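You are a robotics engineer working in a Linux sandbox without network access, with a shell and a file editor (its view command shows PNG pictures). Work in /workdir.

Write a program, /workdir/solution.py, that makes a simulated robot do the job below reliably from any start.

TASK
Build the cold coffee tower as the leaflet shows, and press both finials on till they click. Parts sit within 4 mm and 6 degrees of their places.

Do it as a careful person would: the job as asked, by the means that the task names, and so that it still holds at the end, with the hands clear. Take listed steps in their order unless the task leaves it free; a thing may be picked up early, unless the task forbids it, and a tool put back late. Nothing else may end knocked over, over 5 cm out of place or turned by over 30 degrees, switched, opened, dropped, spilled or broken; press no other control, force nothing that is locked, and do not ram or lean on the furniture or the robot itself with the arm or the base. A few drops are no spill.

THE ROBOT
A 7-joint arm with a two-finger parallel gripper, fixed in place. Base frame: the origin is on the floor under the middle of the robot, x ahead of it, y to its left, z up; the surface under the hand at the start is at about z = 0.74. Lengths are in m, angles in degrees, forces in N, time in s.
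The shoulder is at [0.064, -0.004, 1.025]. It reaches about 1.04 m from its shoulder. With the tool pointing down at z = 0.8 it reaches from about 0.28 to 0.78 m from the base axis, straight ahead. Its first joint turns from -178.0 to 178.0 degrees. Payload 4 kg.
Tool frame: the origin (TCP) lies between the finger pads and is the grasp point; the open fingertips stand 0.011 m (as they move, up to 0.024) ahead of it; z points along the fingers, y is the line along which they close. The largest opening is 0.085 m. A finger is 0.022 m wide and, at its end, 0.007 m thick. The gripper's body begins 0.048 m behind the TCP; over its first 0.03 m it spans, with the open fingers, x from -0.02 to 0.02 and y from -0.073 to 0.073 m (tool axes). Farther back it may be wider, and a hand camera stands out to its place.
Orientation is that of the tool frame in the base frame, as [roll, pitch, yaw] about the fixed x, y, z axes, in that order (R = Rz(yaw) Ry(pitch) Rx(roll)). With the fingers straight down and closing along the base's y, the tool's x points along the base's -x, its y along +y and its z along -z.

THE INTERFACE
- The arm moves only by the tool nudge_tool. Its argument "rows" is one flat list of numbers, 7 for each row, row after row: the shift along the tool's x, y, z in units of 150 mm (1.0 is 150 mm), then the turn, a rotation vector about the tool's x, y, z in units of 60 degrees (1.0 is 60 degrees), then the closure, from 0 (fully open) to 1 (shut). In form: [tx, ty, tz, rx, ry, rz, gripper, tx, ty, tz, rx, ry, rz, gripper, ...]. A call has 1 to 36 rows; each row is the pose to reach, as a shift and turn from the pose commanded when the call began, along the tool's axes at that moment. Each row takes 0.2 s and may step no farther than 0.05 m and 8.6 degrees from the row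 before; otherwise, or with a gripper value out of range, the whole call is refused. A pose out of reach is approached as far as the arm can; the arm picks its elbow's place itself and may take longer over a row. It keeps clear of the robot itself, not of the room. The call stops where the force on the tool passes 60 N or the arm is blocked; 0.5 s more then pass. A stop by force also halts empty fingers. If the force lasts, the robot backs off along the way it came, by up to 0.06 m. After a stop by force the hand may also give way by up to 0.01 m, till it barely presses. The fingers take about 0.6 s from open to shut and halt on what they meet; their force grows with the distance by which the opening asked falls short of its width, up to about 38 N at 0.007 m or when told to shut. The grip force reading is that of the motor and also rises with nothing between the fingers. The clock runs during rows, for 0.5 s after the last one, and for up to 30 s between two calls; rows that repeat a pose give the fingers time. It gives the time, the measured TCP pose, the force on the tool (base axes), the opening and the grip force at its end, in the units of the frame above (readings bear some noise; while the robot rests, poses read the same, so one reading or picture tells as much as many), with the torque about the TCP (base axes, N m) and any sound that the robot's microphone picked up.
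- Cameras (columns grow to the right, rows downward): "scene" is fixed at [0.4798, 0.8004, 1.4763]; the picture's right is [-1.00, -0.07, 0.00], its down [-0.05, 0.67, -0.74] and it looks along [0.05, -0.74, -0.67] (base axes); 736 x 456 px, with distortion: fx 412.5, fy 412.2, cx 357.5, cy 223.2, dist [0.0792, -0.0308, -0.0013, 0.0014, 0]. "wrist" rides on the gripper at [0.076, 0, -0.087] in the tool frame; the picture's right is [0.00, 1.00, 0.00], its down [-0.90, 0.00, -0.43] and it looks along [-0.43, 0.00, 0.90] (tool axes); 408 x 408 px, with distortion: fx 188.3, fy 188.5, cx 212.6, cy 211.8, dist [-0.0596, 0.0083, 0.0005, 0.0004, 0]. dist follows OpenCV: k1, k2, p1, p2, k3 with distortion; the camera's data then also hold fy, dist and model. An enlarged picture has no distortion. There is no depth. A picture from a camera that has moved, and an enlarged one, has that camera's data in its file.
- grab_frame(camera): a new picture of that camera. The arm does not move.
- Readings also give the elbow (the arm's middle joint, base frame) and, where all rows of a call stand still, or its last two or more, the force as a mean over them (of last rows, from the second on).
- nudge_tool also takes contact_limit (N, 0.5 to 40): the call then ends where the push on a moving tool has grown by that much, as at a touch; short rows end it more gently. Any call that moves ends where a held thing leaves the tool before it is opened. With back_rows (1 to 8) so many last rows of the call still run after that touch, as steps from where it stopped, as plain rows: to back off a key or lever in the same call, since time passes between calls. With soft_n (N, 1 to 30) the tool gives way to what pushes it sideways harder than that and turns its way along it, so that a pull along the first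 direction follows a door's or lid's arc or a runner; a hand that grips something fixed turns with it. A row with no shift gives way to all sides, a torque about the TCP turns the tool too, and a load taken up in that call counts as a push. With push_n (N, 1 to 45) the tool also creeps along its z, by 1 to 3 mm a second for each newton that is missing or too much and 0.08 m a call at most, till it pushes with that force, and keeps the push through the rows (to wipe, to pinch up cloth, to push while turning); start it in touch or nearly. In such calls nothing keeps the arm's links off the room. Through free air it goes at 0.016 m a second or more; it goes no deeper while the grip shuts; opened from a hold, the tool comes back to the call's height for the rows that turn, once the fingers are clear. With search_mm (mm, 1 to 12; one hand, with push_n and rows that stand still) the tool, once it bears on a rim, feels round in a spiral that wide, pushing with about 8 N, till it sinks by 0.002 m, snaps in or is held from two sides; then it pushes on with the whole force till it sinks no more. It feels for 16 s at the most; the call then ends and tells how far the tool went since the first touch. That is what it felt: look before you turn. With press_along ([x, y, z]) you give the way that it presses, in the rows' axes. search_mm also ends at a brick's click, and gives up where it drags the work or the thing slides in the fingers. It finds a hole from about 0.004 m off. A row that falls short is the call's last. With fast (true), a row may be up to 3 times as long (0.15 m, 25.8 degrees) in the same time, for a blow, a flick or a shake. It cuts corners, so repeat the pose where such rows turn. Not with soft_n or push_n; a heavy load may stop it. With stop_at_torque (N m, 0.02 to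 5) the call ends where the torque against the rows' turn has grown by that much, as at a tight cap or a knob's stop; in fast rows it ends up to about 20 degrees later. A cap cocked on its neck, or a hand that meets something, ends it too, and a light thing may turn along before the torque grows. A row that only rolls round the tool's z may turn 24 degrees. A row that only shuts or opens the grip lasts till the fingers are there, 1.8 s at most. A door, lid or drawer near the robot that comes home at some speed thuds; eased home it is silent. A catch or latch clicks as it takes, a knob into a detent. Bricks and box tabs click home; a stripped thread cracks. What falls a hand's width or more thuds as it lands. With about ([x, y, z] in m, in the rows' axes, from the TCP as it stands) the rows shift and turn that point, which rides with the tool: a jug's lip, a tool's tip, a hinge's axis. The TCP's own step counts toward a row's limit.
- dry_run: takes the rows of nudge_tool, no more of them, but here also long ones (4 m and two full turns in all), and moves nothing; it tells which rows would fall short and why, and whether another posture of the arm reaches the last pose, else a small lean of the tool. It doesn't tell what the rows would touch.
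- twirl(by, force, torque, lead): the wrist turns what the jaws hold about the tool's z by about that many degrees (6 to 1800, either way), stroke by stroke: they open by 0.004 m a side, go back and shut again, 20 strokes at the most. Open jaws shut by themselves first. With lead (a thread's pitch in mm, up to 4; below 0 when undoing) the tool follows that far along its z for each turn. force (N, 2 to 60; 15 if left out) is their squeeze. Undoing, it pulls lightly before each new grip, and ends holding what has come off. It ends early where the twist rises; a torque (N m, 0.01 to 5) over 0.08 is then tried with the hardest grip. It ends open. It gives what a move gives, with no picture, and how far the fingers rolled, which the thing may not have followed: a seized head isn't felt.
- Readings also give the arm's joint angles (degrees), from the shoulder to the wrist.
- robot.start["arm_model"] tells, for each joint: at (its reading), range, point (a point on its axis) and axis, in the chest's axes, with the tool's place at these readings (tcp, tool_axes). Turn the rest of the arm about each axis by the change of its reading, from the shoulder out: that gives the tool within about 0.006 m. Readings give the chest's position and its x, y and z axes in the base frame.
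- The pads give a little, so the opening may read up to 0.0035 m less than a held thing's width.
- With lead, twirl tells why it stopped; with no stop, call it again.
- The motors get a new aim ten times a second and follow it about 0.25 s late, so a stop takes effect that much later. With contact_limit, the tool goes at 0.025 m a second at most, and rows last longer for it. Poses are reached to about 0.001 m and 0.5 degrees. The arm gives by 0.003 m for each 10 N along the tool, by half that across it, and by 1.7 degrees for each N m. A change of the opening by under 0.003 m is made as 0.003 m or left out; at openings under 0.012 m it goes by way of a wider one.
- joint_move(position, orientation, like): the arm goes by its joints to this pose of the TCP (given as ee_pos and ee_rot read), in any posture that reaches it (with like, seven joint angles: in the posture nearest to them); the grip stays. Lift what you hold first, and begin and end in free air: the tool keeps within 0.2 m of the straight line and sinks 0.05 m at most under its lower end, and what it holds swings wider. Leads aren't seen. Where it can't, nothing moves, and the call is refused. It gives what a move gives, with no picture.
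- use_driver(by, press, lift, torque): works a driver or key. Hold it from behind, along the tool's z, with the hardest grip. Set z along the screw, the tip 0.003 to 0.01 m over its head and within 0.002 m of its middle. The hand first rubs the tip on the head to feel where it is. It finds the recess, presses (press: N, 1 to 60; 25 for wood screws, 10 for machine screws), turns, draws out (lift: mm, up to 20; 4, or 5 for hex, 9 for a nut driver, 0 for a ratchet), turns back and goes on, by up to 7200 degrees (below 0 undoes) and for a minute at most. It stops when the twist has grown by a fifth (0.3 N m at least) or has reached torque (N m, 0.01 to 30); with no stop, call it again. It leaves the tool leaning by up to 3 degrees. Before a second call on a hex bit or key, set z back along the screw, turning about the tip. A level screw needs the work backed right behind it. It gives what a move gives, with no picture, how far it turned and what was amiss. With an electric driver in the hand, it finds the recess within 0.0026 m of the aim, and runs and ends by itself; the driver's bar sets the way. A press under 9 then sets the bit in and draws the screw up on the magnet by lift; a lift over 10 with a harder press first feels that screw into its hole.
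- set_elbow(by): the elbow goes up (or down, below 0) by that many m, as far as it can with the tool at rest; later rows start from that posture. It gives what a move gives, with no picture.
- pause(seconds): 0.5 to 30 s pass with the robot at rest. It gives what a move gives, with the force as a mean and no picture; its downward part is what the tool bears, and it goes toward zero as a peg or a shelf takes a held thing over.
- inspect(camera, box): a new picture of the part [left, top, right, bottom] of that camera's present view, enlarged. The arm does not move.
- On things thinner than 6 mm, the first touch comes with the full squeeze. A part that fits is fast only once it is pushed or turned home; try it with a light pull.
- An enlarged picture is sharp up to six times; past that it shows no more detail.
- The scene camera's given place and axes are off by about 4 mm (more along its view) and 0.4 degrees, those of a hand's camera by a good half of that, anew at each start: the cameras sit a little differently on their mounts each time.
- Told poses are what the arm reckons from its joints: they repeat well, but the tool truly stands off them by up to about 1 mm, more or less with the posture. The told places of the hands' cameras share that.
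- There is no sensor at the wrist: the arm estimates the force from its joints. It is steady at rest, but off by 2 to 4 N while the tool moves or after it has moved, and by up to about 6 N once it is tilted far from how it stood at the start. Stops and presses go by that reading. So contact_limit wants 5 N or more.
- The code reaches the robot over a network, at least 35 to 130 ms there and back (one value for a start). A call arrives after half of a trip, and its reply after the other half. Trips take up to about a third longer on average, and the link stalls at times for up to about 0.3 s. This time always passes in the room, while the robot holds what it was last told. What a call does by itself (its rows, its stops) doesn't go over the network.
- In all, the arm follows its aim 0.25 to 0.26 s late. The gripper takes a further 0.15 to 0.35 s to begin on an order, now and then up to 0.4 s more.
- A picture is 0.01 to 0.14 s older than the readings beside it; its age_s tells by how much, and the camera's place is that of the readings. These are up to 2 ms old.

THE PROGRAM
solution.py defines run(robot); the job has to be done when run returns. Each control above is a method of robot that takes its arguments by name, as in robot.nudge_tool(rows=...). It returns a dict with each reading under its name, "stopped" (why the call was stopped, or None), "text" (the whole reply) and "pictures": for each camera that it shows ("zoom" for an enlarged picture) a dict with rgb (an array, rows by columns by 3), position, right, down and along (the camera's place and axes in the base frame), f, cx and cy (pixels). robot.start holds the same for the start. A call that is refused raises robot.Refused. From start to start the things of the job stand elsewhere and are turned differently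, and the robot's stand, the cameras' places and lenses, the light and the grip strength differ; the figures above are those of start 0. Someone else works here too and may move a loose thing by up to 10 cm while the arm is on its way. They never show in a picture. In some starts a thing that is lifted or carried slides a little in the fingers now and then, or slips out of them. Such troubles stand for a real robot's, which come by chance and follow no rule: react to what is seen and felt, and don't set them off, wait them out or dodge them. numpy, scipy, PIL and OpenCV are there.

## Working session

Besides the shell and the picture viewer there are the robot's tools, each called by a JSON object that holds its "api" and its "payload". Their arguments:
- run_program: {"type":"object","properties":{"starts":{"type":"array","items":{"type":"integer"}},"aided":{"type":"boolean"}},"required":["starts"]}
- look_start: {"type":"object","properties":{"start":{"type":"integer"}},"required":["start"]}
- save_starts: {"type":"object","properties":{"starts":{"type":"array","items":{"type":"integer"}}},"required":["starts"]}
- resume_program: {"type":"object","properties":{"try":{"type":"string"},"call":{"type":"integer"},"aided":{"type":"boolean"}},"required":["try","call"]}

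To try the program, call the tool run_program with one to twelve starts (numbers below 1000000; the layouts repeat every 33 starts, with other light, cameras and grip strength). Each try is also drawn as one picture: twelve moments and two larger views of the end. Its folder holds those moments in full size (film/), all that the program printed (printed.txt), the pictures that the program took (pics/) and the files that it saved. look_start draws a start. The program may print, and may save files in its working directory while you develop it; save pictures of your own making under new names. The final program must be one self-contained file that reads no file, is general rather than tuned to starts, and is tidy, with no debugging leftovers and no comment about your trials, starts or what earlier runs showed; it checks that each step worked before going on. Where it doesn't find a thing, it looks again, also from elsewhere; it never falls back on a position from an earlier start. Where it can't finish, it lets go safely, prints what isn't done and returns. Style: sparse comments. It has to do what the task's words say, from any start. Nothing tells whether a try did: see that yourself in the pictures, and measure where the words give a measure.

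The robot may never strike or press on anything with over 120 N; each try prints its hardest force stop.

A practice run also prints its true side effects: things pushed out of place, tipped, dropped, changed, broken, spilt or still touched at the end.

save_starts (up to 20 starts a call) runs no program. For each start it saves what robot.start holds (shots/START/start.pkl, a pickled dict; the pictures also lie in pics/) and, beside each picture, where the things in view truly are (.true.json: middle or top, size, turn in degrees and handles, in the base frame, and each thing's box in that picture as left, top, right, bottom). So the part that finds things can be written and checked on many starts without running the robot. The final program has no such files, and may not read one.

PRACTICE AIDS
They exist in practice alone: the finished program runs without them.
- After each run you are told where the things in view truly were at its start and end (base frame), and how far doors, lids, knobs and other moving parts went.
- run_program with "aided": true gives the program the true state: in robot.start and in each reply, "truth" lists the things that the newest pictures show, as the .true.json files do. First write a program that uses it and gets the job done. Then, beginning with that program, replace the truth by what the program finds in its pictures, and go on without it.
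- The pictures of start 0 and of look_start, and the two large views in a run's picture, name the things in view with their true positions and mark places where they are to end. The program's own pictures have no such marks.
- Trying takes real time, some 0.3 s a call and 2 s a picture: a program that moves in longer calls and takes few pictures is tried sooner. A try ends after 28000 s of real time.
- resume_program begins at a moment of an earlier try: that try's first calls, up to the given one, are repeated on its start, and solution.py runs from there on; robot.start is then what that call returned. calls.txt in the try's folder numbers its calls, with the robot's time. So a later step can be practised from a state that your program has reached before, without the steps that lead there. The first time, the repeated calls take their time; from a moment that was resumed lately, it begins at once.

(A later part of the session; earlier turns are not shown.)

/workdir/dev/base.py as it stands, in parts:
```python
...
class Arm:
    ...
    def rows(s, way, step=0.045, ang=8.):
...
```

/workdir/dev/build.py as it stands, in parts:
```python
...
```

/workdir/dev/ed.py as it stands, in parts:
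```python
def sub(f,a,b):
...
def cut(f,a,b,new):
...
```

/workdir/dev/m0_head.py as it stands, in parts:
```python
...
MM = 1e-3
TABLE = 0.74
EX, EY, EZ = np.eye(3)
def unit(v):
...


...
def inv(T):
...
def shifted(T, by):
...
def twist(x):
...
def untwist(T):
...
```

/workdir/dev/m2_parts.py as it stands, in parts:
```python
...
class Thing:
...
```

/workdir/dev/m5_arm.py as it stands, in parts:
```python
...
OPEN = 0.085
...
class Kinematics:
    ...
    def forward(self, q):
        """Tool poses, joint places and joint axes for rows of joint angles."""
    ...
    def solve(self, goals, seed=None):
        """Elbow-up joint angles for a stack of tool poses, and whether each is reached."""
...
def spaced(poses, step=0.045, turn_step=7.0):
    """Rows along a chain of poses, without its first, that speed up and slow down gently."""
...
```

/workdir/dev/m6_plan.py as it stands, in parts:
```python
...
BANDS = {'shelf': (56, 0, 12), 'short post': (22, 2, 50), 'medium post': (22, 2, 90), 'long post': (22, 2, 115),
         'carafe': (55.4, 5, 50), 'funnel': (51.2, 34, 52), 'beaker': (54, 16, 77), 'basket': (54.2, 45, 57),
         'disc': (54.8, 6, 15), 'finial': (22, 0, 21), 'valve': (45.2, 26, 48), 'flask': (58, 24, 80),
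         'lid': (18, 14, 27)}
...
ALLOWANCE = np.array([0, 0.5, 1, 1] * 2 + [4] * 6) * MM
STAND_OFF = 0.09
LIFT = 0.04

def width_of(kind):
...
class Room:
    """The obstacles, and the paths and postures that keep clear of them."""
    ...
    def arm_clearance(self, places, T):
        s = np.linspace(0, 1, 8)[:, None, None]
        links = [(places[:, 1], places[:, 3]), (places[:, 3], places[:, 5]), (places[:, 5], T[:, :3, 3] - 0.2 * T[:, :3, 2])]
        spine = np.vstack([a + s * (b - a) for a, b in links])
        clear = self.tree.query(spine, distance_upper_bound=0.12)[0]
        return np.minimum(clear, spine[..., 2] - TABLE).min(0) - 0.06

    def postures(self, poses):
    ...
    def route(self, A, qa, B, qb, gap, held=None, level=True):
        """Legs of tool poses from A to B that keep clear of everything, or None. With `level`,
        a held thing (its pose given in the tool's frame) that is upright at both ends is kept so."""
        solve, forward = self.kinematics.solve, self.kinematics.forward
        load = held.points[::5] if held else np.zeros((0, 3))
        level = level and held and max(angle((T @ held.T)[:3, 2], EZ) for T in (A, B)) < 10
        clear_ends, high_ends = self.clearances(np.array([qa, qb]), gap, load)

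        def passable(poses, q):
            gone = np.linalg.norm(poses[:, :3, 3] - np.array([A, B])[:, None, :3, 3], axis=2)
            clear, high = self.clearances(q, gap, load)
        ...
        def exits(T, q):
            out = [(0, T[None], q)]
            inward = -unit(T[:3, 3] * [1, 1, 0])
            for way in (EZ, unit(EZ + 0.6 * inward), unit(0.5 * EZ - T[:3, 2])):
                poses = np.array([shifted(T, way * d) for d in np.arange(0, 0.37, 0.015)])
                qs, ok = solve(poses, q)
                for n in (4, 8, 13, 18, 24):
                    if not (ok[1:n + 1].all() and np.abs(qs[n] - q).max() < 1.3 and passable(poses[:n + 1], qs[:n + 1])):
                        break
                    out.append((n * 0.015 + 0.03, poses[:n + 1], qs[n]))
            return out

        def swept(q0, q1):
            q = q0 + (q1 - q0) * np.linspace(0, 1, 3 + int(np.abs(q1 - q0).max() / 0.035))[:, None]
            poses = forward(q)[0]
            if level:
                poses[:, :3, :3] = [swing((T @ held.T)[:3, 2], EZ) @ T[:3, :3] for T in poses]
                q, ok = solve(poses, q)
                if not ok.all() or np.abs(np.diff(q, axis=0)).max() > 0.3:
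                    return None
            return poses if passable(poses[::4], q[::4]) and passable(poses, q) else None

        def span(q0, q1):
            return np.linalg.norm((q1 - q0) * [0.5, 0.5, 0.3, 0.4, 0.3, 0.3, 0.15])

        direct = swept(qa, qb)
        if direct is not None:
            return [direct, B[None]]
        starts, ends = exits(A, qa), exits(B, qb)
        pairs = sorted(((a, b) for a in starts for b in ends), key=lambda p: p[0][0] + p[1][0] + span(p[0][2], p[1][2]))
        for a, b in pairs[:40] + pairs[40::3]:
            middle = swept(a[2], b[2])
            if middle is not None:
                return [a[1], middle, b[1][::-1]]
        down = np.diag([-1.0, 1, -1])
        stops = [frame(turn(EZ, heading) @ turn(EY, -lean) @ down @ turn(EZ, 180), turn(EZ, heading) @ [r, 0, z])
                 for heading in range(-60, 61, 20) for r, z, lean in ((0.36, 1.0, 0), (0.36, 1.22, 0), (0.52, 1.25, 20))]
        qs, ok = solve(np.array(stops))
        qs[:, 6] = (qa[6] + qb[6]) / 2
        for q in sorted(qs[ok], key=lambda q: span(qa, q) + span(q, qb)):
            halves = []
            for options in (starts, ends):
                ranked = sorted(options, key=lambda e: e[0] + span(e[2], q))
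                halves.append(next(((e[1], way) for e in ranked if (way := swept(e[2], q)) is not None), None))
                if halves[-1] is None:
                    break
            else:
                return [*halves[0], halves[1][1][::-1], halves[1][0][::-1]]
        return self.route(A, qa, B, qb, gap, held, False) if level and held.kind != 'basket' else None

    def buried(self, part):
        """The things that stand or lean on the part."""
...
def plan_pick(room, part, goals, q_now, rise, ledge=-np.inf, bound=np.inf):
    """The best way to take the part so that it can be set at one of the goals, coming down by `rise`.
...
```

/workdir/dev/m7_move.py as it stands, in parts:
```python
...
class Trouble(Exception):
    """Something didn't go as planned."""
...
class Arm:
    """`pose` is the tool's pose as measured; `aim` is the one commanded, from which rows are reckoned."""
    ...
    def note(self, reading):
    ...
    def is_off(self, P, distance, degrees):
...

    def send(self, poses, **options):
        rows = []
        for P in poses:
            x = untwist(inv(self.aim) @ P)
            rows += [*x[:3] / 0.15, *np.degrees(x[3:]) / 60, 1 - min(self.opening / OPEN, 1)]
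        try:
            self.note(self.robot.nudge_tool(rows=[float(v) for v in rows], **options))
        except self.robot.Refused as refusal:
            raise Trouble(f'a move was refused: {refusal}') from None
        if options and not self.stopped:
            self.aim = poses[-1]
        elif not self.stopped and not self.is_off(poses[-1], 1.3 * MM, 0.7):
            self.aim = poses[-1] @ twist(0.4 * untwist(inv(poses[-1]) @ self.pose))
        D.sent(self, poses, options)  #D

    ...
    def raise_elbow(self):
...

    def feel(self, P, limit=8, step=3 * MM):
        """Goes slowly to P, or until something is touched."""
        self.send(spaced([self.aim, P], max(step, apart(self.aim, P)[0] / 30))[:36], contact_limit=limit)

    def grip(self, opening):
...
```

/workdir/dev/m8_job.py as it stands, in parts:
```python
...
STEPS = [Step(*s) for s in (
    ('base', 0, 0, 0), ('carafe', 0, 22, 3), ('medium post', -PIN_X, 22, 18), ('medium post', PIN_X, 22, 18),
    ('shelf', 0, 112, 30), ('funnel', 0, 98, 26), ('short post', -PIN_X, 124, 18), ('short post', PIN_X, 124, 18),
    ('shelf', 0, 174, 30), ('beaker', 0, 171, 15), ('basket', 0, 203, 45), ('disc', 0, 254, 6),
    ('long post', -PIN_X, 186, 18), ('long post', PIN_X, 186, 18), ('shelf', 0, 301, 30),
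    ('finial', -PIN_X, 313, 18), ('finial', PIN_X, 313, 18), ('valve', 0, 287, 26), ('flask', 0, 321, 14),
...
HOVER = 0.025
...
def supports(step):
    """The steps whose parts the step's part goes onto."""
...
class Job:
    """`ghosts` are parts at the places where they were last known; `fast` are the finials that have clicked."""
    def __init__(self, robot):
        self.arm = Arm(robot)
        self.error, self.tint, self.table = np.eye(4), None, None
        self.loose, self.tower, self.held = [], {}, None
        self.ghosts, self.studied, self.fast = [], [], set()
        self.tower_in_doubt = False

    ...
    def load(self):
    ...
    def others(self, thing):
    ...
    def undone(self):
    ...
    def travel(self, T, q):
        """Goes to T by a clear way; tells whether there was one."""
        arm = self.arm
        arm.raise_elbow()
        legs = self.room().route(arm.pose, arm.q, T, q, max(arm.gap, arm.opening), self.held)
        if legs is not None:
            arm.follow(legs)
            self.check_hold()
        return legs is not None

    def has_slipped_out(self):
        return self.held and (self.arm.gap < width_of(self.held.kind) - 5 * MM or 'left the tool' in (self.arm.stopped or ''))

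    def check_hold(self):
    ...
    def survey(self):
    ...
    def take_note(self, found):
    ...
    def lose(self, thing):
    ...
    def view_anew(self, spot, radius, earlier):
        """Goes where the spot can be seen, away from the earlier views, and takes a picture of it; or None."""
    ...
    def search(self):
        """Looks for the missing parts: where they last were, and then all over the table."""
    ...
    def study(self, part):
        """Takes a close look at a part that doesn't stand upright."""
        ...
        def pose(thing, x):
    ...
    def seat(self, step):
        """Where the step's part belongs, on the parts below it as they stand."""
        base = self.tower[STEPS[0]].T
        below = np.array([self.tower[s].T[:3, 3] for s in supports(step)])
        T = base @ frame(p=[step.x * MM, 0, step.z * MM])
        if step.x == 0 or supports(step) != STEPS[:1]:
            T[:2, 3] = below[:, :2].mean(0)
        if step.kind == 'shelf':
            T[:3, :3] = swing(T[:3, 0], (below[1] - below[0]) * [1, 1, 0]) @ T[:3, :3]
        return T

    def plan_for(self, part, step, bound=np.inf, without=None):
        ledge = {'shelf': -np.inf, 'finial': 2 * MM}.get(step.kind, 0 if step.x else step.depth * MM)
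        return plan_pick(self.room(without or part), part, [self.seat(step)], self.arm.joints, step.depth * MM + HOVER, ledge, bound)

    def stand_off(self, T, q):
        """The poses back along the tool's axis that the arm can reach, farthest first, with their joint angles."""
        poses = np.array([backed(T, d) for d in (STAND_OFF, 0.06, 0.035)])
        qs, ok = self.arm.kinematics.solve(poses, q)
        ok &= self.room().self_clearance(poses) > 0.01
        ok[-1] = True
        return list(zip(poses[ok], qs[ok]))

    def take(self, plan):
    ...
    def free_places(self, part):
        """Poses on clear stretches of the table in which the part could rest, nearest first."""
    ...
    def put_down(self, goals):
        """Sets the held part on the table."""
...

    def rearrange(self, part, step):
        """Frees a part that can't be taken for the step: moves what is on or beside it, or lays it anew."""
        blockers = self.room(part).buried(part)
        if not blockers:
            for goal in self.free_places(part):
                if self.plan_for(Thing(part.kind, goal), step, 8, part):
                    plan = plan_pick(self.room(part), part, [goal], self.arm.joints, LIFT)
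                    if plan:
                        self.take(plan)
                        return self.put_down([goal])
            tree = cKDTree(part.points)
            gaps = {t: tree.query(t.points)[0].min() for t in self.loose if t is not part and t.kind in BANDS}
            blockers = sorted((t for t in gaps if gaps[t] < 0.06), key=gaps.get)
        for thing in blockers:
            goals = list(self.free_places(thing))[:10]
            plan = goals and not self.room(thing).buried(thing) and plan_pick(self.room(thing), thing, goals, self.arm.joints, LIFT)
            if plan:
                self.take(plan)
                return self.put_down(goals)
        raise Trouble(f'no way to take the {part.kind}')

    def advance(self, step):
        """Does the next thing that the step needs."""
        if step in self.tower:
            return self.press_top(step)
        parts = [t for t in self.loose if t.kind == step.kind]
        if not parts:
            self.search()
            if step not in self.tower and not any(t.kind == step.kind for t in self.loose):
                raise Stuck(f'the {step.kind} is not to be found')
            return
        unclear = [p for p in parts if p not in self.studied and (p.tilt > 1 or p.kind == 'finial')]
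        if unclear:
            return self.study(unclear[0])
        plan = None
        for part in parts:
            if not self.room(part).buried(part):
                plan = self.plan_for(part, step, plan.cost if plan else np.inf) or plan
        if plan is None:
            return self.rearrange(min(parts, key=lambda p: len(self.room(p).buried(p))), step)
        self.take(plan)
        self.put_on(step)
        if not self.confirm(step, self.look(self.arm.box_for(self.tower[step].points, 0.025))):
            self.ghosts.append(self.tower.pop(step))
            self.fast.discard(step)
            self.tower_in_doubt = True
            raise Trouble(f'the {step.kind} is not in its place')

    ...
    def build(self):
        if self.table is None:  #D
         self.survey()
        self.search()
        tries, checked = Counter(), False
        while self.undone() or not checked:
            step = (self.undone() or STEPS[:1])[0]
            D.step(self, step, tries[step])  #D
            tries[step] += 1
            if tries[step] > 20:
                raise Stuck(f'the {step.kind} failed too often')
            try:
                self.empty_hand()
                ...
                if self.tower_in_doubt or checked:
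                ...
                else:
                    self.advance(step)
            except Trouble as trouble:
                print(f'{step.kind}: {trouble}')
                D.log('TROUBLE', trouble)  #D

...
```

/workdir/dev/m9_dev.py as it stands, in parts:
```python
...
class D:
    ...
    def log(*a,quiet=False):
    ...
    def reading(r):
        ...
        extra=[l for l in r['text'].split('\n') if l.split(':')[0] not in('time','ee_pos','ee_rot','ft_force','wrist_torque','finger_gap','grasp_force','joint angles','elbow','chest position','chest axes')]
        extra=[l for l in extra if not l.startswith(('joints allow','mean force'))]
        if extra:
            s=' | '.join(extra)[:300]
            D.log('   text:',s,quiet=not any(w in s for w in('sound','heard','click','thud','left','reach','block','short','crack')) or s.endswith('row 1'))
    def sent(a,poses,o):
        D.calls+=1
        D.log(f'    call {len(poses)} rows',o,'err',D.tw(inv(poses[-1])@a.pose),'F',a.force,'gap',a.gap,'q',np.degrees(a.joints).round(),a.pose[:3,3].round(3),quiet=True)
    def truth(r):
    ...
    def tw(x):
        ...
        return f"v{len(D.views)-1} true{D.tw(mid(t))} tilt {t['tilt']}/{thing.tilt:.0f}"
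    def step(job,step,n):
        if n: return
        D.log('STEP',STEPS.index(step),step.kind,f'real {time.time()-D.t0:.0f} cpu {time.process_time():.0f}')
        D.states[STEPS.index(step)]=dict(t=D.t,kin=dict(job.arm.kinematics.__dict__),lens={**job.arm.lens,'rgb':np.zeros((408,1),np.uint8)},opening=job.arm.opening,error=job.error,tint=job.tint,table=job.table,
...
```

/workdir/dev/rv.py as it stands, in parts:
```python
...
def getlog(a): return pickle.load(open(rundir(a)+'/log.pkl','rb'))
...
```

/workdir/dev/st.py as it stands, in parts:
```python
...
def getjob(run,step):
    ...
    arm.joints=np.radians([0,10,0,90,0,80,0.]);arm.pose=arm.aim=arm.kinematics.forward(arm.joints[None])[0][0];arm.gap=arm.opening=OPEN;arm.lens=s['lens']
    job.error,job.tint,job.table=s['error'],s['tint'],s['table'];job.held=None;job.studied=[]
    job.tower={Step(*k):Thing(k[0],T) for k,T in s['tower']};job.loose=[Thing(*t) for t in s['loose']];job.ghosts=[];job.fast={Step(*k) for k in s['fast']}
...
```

```bash
cd /workdir; export OMP_NUM_THREADS=1 OPENBLAS_NUM_THREADS=1
cat > /tmp/c.py <<'E'
exec(open('/workdir/dev/st.py').read())
import re
out=[]
for d in sorted(glob.glob('runs/01[56]_*')):
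    run=d[5:];L=getlog(run);K=Kinematics.__new__(Kinematics);K.__dict__.update(L['states'][1]['kin']);tree=None;lean=False
    for l in open(d+'/calls_log.txt'):
        v=re.search(r' view (\d+)',l)
        if v:
            w=L['views'][int(v[1])];th=[Thing(s[0],T) for s,T in w['tower']]+[Thing(*t) for t in w['loose']]
            if th: tree=cKDTree(np.vstack([t.points for t in th]))
        if 'leant' in l: lean=True
        m=re.search(r'call (\d+) rows.* q \[(.*?)\]',l)
        if m and tree is not None:
            q=np.radians(np.array(m[2].split(),float));T,p,_=K.forward(q[None]);p=p[0];T=T[0]
            s=np.linspace(0,1,8)[:,None]
            sp=np.vstack([a+s*(b-a) for a,b in((p[1],p[3]),(p[3],p[5]),(p[5],T[:3,3]-.2*T[:3,2]))])
            dist=tree.query(sp)[0];out.append((dist.min(),dist.argmin(),run,l.split()[0],lean,m[2]));lean=False
for o in sorted(out)[:22]: print(round(o[0],3),*o[1:])
print(K.points,K.axes,K.T0[:3,3])
E
python3 /tmp/c.py
```

```text
0.064 9 016_start12 732 False  7. 80. -34. 32. 12. 43. 40.
0.064 9 016_start12 733 False  7. 80. -34. 32. 12. 43. 40.
0.064 9 015_start2 618 False  7. 75. -41. 66. -6. 77. 123.
0.068 9 015_start2 615 False  6. 74. -41. 58. -6. 86. 122.
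0.069 7 016_start9 672 True  -12. 72. 46. 36. -51. 92. -134.
0.069 7 016_start9 673 True  -12. 72. 46. 36. -51. 92. -134.
0.069 9 015_start2 617 False  8. 75. -41. 66. -6. 77. 123.
0.07 9 015_start2 619 False  8. 75. -41. 65. -6. 77. 122.
0.073 7 016_start9 670 False  -14. 72. 47. 31. -52. 97. -136.
0.074 9 015_start2 617 False  8. 74. -41. 65. -6. 77. 122.
0.077 9 015_start2 624 False  9. 74. -40. 71. -5. 70. 122.
0.077 9 015_start2 628 False  9. 74. -40. 71. -5. 70. 121.
0.077 10 016_start12 728 False  5. 75. -34. 38. 12. 44. 39.
0.077 9 015_start2 625 False  9. 74. -41. 71. -5. 70. 122.
0.077 9 015_start2 625 False  9. 74. -41. 71. -5. 70. 122.
0.077 9 015_start2 626 False  9. 74. -41. 71. -5. 70. 122.
0.077 9 015_start2 621 False  8. 73. -40. 68. -5. 75. 122.
0.077 10 016_start12 729 False  5. 75. -34. 39. 12. 42. 39.
0.078 9 015_start2 620 False  8. 73. -40. 67. -5. 75. 122.
0.078 9 015_start2 621 False  8. 73. -40. 67. -5. 75. 122.
0.078 7 016_start9 668 False  -13. 71. 47. 33. -52. 96. -136.
0.081 19 016_start27 594 False  -5. 35. -15. 112. 2. 46. 50.
[[ 0.06  -0.     0.896]
 [ 0.06  -0.005  1.025]
 [ 0.16  -0.011  1.21 ]
 [ 0.256 -0.005  1.397]
 [ 0.404  0.129  1.337]
 [ 0.48   0.195  1.305]
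 [ 0.48   0.195  1.138]] [[ 0.     0.     1.   ]
 [-0.008  1.     0.   ]
 [-0.473 -0.004 -0.881]
 [-0.549  0.783  0.292]
 [-0.725 -0.62   0.3  ]
 [-0.649  0.76   0.002]
 [ 0.001 -0.002  1.   ]] [0.48  0.196 0.996]
```

```bash
cd /workdir/dev; cat ed.py; cat > /tmp/e.py <<'E'
from ed import *
sub('m6_plan','''        clear = self.tree.query(spine, distance_upper_bound=0.12)[0]
        return np.minimum(clear, spine[..., 2] - TABLE).min(0) - 0.06
''','''        clear = self.tree.query(spine, distance_upper_bound=0.13)[0]
        return (np.minimum(clear, spine[..., 2] - TABLE).reshape(24, -1) - GIRTH[:, None]).min(0)
''')
sub('m6_plan','''STAND_OFF = 0.09
''','''# The arm's radius at eight places each along the upper arm, the forearm and the wrist.
GIRTH = np.interp(range(24), (5, 7, 8, 10, 13, 15, 16, 20), (60, 78, 78, 56, 54, 64, 64, 47)) * MM
STAND_OFF = 0.09
''')
sub('m6_plan','''        """Legs of tool poses from A to B that keep clear of everything, or None. With `level`,
        a held thing (its pose given in the tool's frame) that is upright at both ends is kept so."""''',
'''        """A clear way from A to B, or None: where a straight move out of A ends, the postures to swing through,
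        and where a straight move into B begins. With `level`, a held thing (its pose given in the tool's frame)
        that is upright at both ends is kept so."""''')
sub('m6_plan','''            out = [(0, T[None], q)]''','''            out = [(0, T, q)]''')
sub('m6_plan','''out.append((n * 0.015 + 0.03, poses[:n + 1], qs[n]))''','''out.append((n * 0.015 + 0.03, poses[n], qs[n]))''')
cut('m6_plan','''        def swept(q0, q1):''','''        def span(q0, q1):''','''        def divided(knots, pace):
            pieces = [np.linspace(a, b, 2 + int(np.abs(b - a).max() / pace))[1:] for a, b in zip(knots, knots[1:])]
            return np.vstack([knots[0], *pieces])

        def swept(q0, q1):
            knots = [q0, q1]
            if level and (forward(divided(knots, 0.1))[0] @ held.T)[:, 2, 2].min() < 0.98:
                knots = divided(knots, 0.6)
                poses = forward(knots)[0]
                poses[1:-1, :3, :3] = np.reshape([swing((T @ held.T)[:3, 2], EZ) @ T[:3, :3] for T in poses[1:-1]], (-1, 3, 3))
                knots, ok = solve(poses, knots)
                if not ok.all() or np.abs(np.diff(knots, axis=0)).max() > 1.1:
                    return None
            q = divided(knots, 0.035)
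            poses = forward(q)[0]
            return list(knots[1:]) if passable(poses[::4], q[::4]) and passable(poses, q) else None

''')
cut('m6_plan','''        direct = swept(qa, qb)''','''        down = np.diag''','''        if knots := swept(qa, qb):
            return A, knots, B
        starts, ends = exits(A, qa), exits(B, qb)
        pairs = sorted(((a, b) for a in starts for b in ends), key=lambda p: p[0][0] + p[1][0] + span(p[0][2], p[1][2]))
        for a, b in pairs[:40] + pairs[40::3]:
            if knots := swept(a[2], b[2]):
                return a[1], knots, b[1]
''')
cut('m6_plan','''            halves = []''','''        return self.route(A, qa''','''            first, second = (sorted(options, key=lambda e: e[0] + span(e[2], q)) for options in (starts, ends))
            out = next(((T, knots) for _, T, q0 in first if (knots := swept(q0, q))), None)
            back = out and next(((T, knots) for _, T, q1 in second if (knots := swept(q, q1))), None)
            if back:
                return out[0], out[1] + back[1], back[0]
''')
cut('m7_move','''    def send(self, poses''','''    def feel(self''','''    def call(self, control, goal, **arguments):
        try:
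            self.note(control(**arguments))
        except self.robot.Refused as refusal:
            raise Trouble(f'a move was refused: {refusal}') from None
        if not self.stopped and 'contact_limit' in arguments:
            self.aim = goal
        elif not self.stopped and not self.is_off(goal, 1.3 * MM, 0.7):
            self.aim = goal @ twist(0.4 * untwist(inv(goal) @ self.pose))
        D.sent(self, goal, arguments)  #D

    def send(self, poses, **options):
        rows = []
        for P in poses:
            x = untwist(inv(self.aim) @ P)
            rows += [*x[:3] / 0.15, *np.degrees(x[3:]) / 60, 1 - min(self.opening / OPEN, 1)]
        self.call(self.robot.nudge_tool, poses[-1], rows=[float(v) for v in rows], **options)

    def check_arrival(self, P):
        if self.stopped or self.is_off(P, 4.5 * MM, 1.3):
            raise Trouble(self.stopped or 'the arm fell short')

    def move(self, *poses, step=0.045):
        """Goes straight from pose to pose."""
        rows = []
        for P in poses:
            rows += spaced([rows[-1] if rows else self.aim, P], step)
        for i in range(0, len(rows), 36):
            self.send(rows[i:i + 36])
            self.check_arrival(rows[i:i + 36][-1])

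    def swing(self, q, T=None):
        """Moves the joints evenly to the posture q, with the tool ending at T. Unlike rows, this keeps the elbow in hand."""
        path = self.kinematics.forward(np.linspace(self.q, q, 9))[0]
        places, T = path[:, :3, 3], path[-1] if T is None else T
        stray = np.linalg.norm(places - np.linspace(places[0], places[-1], 9), axis=1).max()
        if stray > 0.15 or places[:, 2].min() < places[[0, -1], 2].min() - 0.035:
            self.swing((self.q + q) / 2)
            return self.swing(q, T)
        self.call(self.robot.joint_move, T, position=T[:3, 3].tolist(), like=np.degrees(q).tolist(),
                  orientation=Rotation.from_matrix(T[:3, :3]).as_euler('xyz', degrees=True).tolist())
        self.check_arrival(T)

''')
cut('m8_job','''        arm.raise_elbow()
''','''    def has_slipped_out''','''        way = self.room().route(arm.pose, arm.q, T, q, max(arm.gap, arm.opening), self.held)
        if way is None:
            return False
        out, postures, into = way
        if out is not arm.pose:
            arm.move(out)
        for posture in postures[:-1]:
            arm.swing(posture)
        arm.swing(postures[-1], into)
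        if into is not T:
            arm.move(T)
        elif not self.held and abs(arm.gap - arm.opening) > 3 * MM:
            arm.grip(arm.opening)
        self.check_hold()
        return True

''')
sub('m9_dev','''    def sent(a,poses,o):
        D.calls+=1
        D.log(f'    call {len(poses)} rows',o,'err',D.tw(inv(poses[-1])@a.pose),''','''    def sent(a,goal,o):
        D.calls+=1
        if 'like' in o and np.abs(np.degrees(a.joints)-o['like']).max()>6 and not a.stopped: D.log('POSTURE',np.round(o['like']),np.degrees(a.joints).round())
        D.log(f'    call {len(o.get("rows",()))//7} rows',o.get('contact_limit',''),'err',D.tw(inv(goal)@a.pose),''')
sub('m9_dev',"""'short','crack'""","""'short','crack','lean'""")
sub('m9_dev',"""extra=[l for l in extra if not l.startswith(('joints allow','mean force'))]""","""extra=[l for l in extra if not l.startswith(('joints allow','mean force'))]""")
# look-ahead
sub('m8_job','''        below = np.array([self.tower[s].T[:3, 3] for s in supports(step)])''','''        below = np.array([(self.tower[s].T if s in self.tower else self.seat(s))[:3, 3] for s in supports(step)])''')
cut('m8_job','''    def plan_for(self''','''    def stand_off''','''    def plan_for(self, part, step, bound=np.inf, without=None):
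        """The best way to take the part for the step, with the tower as it will then stand."""
        before, after = STEPS[:STEPS.index(step)], STEPS[STEPS.index(step):]
        used = {s.kind for s in before} - {s.kind for s in after}
        things = [t for t in self.others(without or part) + self.ghosts if t not in self.loose or t.kind not in used]
        room = Room(self.arm.kinematics, things + [Thing(s.kind, self.seat(s)) for s in before if s not in self.tower])
        ledge = {'shelf': -np.inf, 'finial': 2 * MM}.get(step.kind, 0 if step.x else step.depth * MM)
        return plan_pick(room, part, [self.seat(step)], self.arm.joints, step.depth * MM + HOVER, ledge, bound)

''')
cut('m8_job','''    def rearrange(self''','''    def advance(self''','''    def lay_anew(self, part, step):
        """Lays the part where it can be taken for the step; tells whether there was a way."""
        room = self.room(part)
        if plan_pick(room, part, [part.T], self.arm.joints, LIFT):
            for goal in self.free_places(part):
                if self.plan_for(Thing(part.kind, goal), step, 6, part):
                    if plan := plan_pick(room, part, [goal], self.arm.joints, LIFT):
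                        self.take(plan)
                        self.put_down([goal])
                        return True
        return False

    def make_room(self, part):
        """Moves away a thing that is on the part or close beside it."""
        tree = cKDTree(part.points)
        gaps = {t: tree.query(t.points)[0].min() for t in self.loose if t is not part and t.kind in BANDS}
        for thing in self.room(part).buried(part) or sorted((t for t in gaps if gaps[t] < 0.06), key=gaps.get):
            room, goals = self.room(thing), list(self.free_places(thing))[:10]
            if goals and not room.buried(thing) and (plan := plan_pick(room, thing, goals, self.arm.joints, LIFT)):
                self.take(plan)
                return self.put_down(goals)
        self.lose(part)
        raise Trouble(f'no way to take the {part.kind}')

    def is_unclear(self, part):
        return part not in self.studied and (part.tilt > 1 or part.kind == 'finial')

    def look_ahead(self, step):
        """Deals with a part for a later step that the growing tower may put out of reach; tells whether it did."""
        for part in [t for t in self.loose if t.kind != step.kind and t not in self.vetted]:
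            steps = [s for s in self.undone() if s.kind == part.kind]
            toward = (self.tower[STEPS[0]].middle - part.middle) * [1, 1, 0]
            if steps and np.linalg.norm(toward) < 0.28 and not self.room(part).buried(part):
                if self.is_unclear(part):
                    self.study(part)
                    return True
                self.vetted.append(part)
                nearer = Thing(part.kind, shifted(part.T, unit(toward) * 4 * MM))
                if not self.plan_for(nearer, steps[-1], 9, part) and self.lay_anew(part, steps[-1]):
                    D.log(' moved early', part.kind)  #D
                    return True
        return False

''')
sub('m8_job','''        unclear = [p for p in parts if p not in self.studied and (p.tilt > 1 or p.kind == 'finial')]
''','''        unclear = [p for p in parts if self.is_unclear(p)]
''')
sub('m8_job','''            return self.rearrange(min(parts, key=lambda p: len(self.room(p).buried(p))), step)
''','''            free = [p for p in parts if not self.room(p).buried(p)]
            if not any(self.lay_anew(p, step) for p in free):
                self.make_room((free or parts)[0])
            return
''')
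sub('m8_job','''        self.ghosts, self.studied, self.fast = [], [], set()''','''        self.ghosts, self.studied, self.vetted, self.fast = [], [], [], set()''')
sub('m8_job','''                else:
                    self.advance(step)
''','''                elif self.look_ahead(step):
                    tries[step] -= 0.7
                else:
                    self.advance(step)
''')
sub('m9_dev','''        if n: return
''','''        if STEPS.index(step) in D.states: return
''')
E
python3 /tmp/e.py; sed -i 's/job.studied=\[\]/job.studied=[];job.vetted=[]/' st.py; grep -n "follow\|raise_elbow" m*.py; sed -n '/    def build/,/    def stand_clear/p' m8_job.py
```

```text
def sub(f,a,b):
    f=f'/workdir/dev/{f}.py';s=open(f).read();assert s.count(a)==1,(f,a,s.count(a));open(f,'w').write(s.replace(a,b))
def cut(f,a,b,new):
    f=f'/workdir/dev/{f}.py';s=open(f).read();assert s.count(a)==1,(f,a,s.count(a));i=s.index(a);j=s.index(b,i) if b else len(s);open(f,'w').write(s[:i]+new+s[j:])
m7_move.py:51:    def follow(self, legs, step=0.045):
m7_move.py:59:                self.raise_elbow()
m7_move.py:65:    def raise_elbow(self):
m7_move.py:71:        self.follow([[P] for P in poses], step)
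m8_job.py:78:        arm.raise_elbow()
m8_job.py:81:            arm.follow(legs)
    def build(self):
        if self.table is None:  #D
         self.survey()
        self.search()
        tries, checked = Counter(), False
        while self.undone() or not checked:
            step = (self.undone() or STEPS[:1])[0]
            D.step(self, step, tries[step])  #D
            tries[step] += 1
            if tries[step] > 20:
                raise Stuck(f'the {step.kind} failed too often')
            try:
                self.empty_hand()
                checked = bool(self.tower) and not self.undone()
                if self.tower_in_doubt or checked:
                    self.check_tower()
                elif self.ghosts:
                    self.search()
                else:
                    self.advance(step)
            except Trouble as trouble:
                print(f'{step.kind}: {trouble}')
                D.log('TROUBLE', trouble)  #D

    def stand_clear(self):Traceback (most recent call last):
  File "/tmp/e.py", line 1, in <module>
    from ed import *
ModuleNotFoundError: No module named 'ed'
```

```bash
cd /workdir/dev; export OMP_NUM_THREADS=1 OPENBLAS_NUM_THREADS=1; PYTHONPATH=. python3 /tmp/e.py; cat > /tmp/e2.py <<'E'
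from ed import *
sub('m8_job','''                elif self.look_ahead(step):
                    tries[step] -= 0.7
                else:
                    self.advance(step)
            except Trouble as trouble:
''','''                elif not (self.tower and self.look_ahead(step)):
                    self.advance(step)
            except Trouble as trouble:
                effort[step] += 2
''')
sub('m8_job','''        tries, checked = Counter(), False''','''        effort, checked = Counter(), False''')
sub('m8_job','''            D.step(self, step, tries[step])  #D
            tries[step] += 1
            if tries[step] > 20:''','''            D.step(self, step)  #D
            effort[step] += 1
            if effort[step] > 45:''')
sub('m9_dev','def step(job,step,n):','def step(job,step):')
E
PYTHONPATH=. python3 /tmp/e2.py; cd ..; cat > dev/t_job.py <<'E'
# offline: runs the job's planning with an ideal arm and no vision, from the surveyed layouts (or RUN:step)
exec(open('/workdir/dev/st.py').read())
class Fake(Arm):
    def __init__(s,K,q,lens): s.kinematics,s.joints,s.lens=K,q,lens;s.pose=s.aim=K.forward(q[None])[0][0];s.gap=s.opening=OPEN;s.stopped=None;s.clicked=False;s.force=0;s.t=0;s.worst=(1,);s.n=0
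    def check(s,qs):
        c=s.job.room().arm_clearance(*s.kinematics.forward(qs)[1::-1]).min();s.worst=min(s.worst,(round(c,3),len(s.job.tower)))
    def send(s,poses,**o):
        qs=[]
        for P in poses: q,ok=s.kinematics.solve(P[None],s.joints);s.joints=q[0];qs.append(q[0])
        s.check(np.array(qs));s.pose=s.aim=poses[-1] if ok[0] else s.kinematics.forward(q)[0][0];s.t+=.2*len(poses)+.6
        s.gap=s.opening if s.opening else s.grabbed;s.clicked=True
    def call(s,c,goal,like,**o):
        q=np.radians(like);s.check(np.linspace(s.joints,q,20));s.t+=.7+np.degrees(abs(q-s.joints).max())/20;s.joints=q;s.pose=s.aim=goal;s.n+=1
    class robot: joint_move=None
class J(Job):
    def look(s,box): return None
    def drop_absent(s,v): return False
    def relocate(s,part,*a): s.arm.grabbed=width_of(part.kind)
    def fit_grip(s,v): pass
    def fit_tower(s,*a): return 1
    def confirm(s,*a): return True
    def check_tower(s): pass
    def study(s,p): s.studied.append(p);s.view_anew(p.middle,.05,[])
    def search(s): s.loose+=s.ghosts;s.ghosts=[]
def log(*a,quiet=False):
    if a[0] in('TROUBLE',' moved early') or os.environ.get('V') and not quiet: out.append(' '.join(map(str,a)))
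D.log=log;D.step=lambda *a:0
_pd=Job.put_down
def pd(s,g): out.append(f'down {s.held.kind}@{len(s.tower)}');_pd(s,g)
J.put_down=pd
if sys.argv[0].endswith('t_job.py'):
  for n in sys.argv[1:]:
    out=[];t0=time.time()
    if ':' in n: job=getjob(n.split(':')[0],int(n.split(':')[1]));job.arm=Fake(job.arm.kinematics,job.arm.joints,job.arm.lens)
    else:
        job=getjob('016_start6',1);st,lg=survey(int(n));job.arm=Fake(Kinematics(st),np.radians(lg[-1][2]['joint angles']),job.arm.lens)
        job.table=pickle.load(open(f'dev/found/table{n}.pkl','rb')) if os.path.exists(f'dev/found/table{n}.pkl') else job.table
        job.loose,job.tower=[],{};job.take_note([Thing(*f[:2]) for f in pickle.load(open(f'dev/found/found{n}.pkl','rb'))])
    job.__class__=J;job.arm.job=job;job.tower_in_doubt=False
    so=sys.stdout;sys.stdout=open('/dev/null','w')
    try: job.build()
    except Stuck as e: out.append(f'STUCK {e}')
    sys.stdout=so
    print(n,f'cpu {time.time()-t0:.0f} sim {job.arm.t:.0f} jm {job.arm.n} arm',*job.arm.worst,'; '.join(dict.fromkeys(out)) if not os.environ.get('V') else '\n'.join(out),flush=True)
E
cat dev/all.sh; ls dev/found | head -3; timeout 500 python3 dev/t_job.py 016_start6:15 016_start6:1 016_start9:1 0
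```

```text
export OMP_NUM_THREADS=1 OPENBLAS_NUM_THREADS=1; (python $1 $(seq 0 2 32) > /tmp/a.txt 2>&1 & python $1 $(seq 1 2 31) > /tmp/b.txt 2>&1; wait); sort -n /tmp/a.txt /tmp/b.txt | tr -d "'" | sed 's/missing \[\] //; s/bad \[\] //; s/odd \[\]//'
E0.pkl
E1.pkl
E10.pkl
016_start6:15 cpu 58 sim 44 jm 4 arm 0.066 15 TROUBLE no way to take the finial; STUCK the finial failed too often
016_start6:1 cpu 56 sim 541 jm 47 arm 0.032 19 down finial@1;  moved early finial
016_start9:1 cpu 42 sim 519 jm 45 arm 0.039 14 
0 cpu 46 sim 499 jm 42 arm 0.039 15 
```

```bash
cd /workdir
python3 dev/build.py; (bash dev/all.sh dev/t_job.py > /tmp/job.txt 2>&1 &)
```

```text
1993 lines
```

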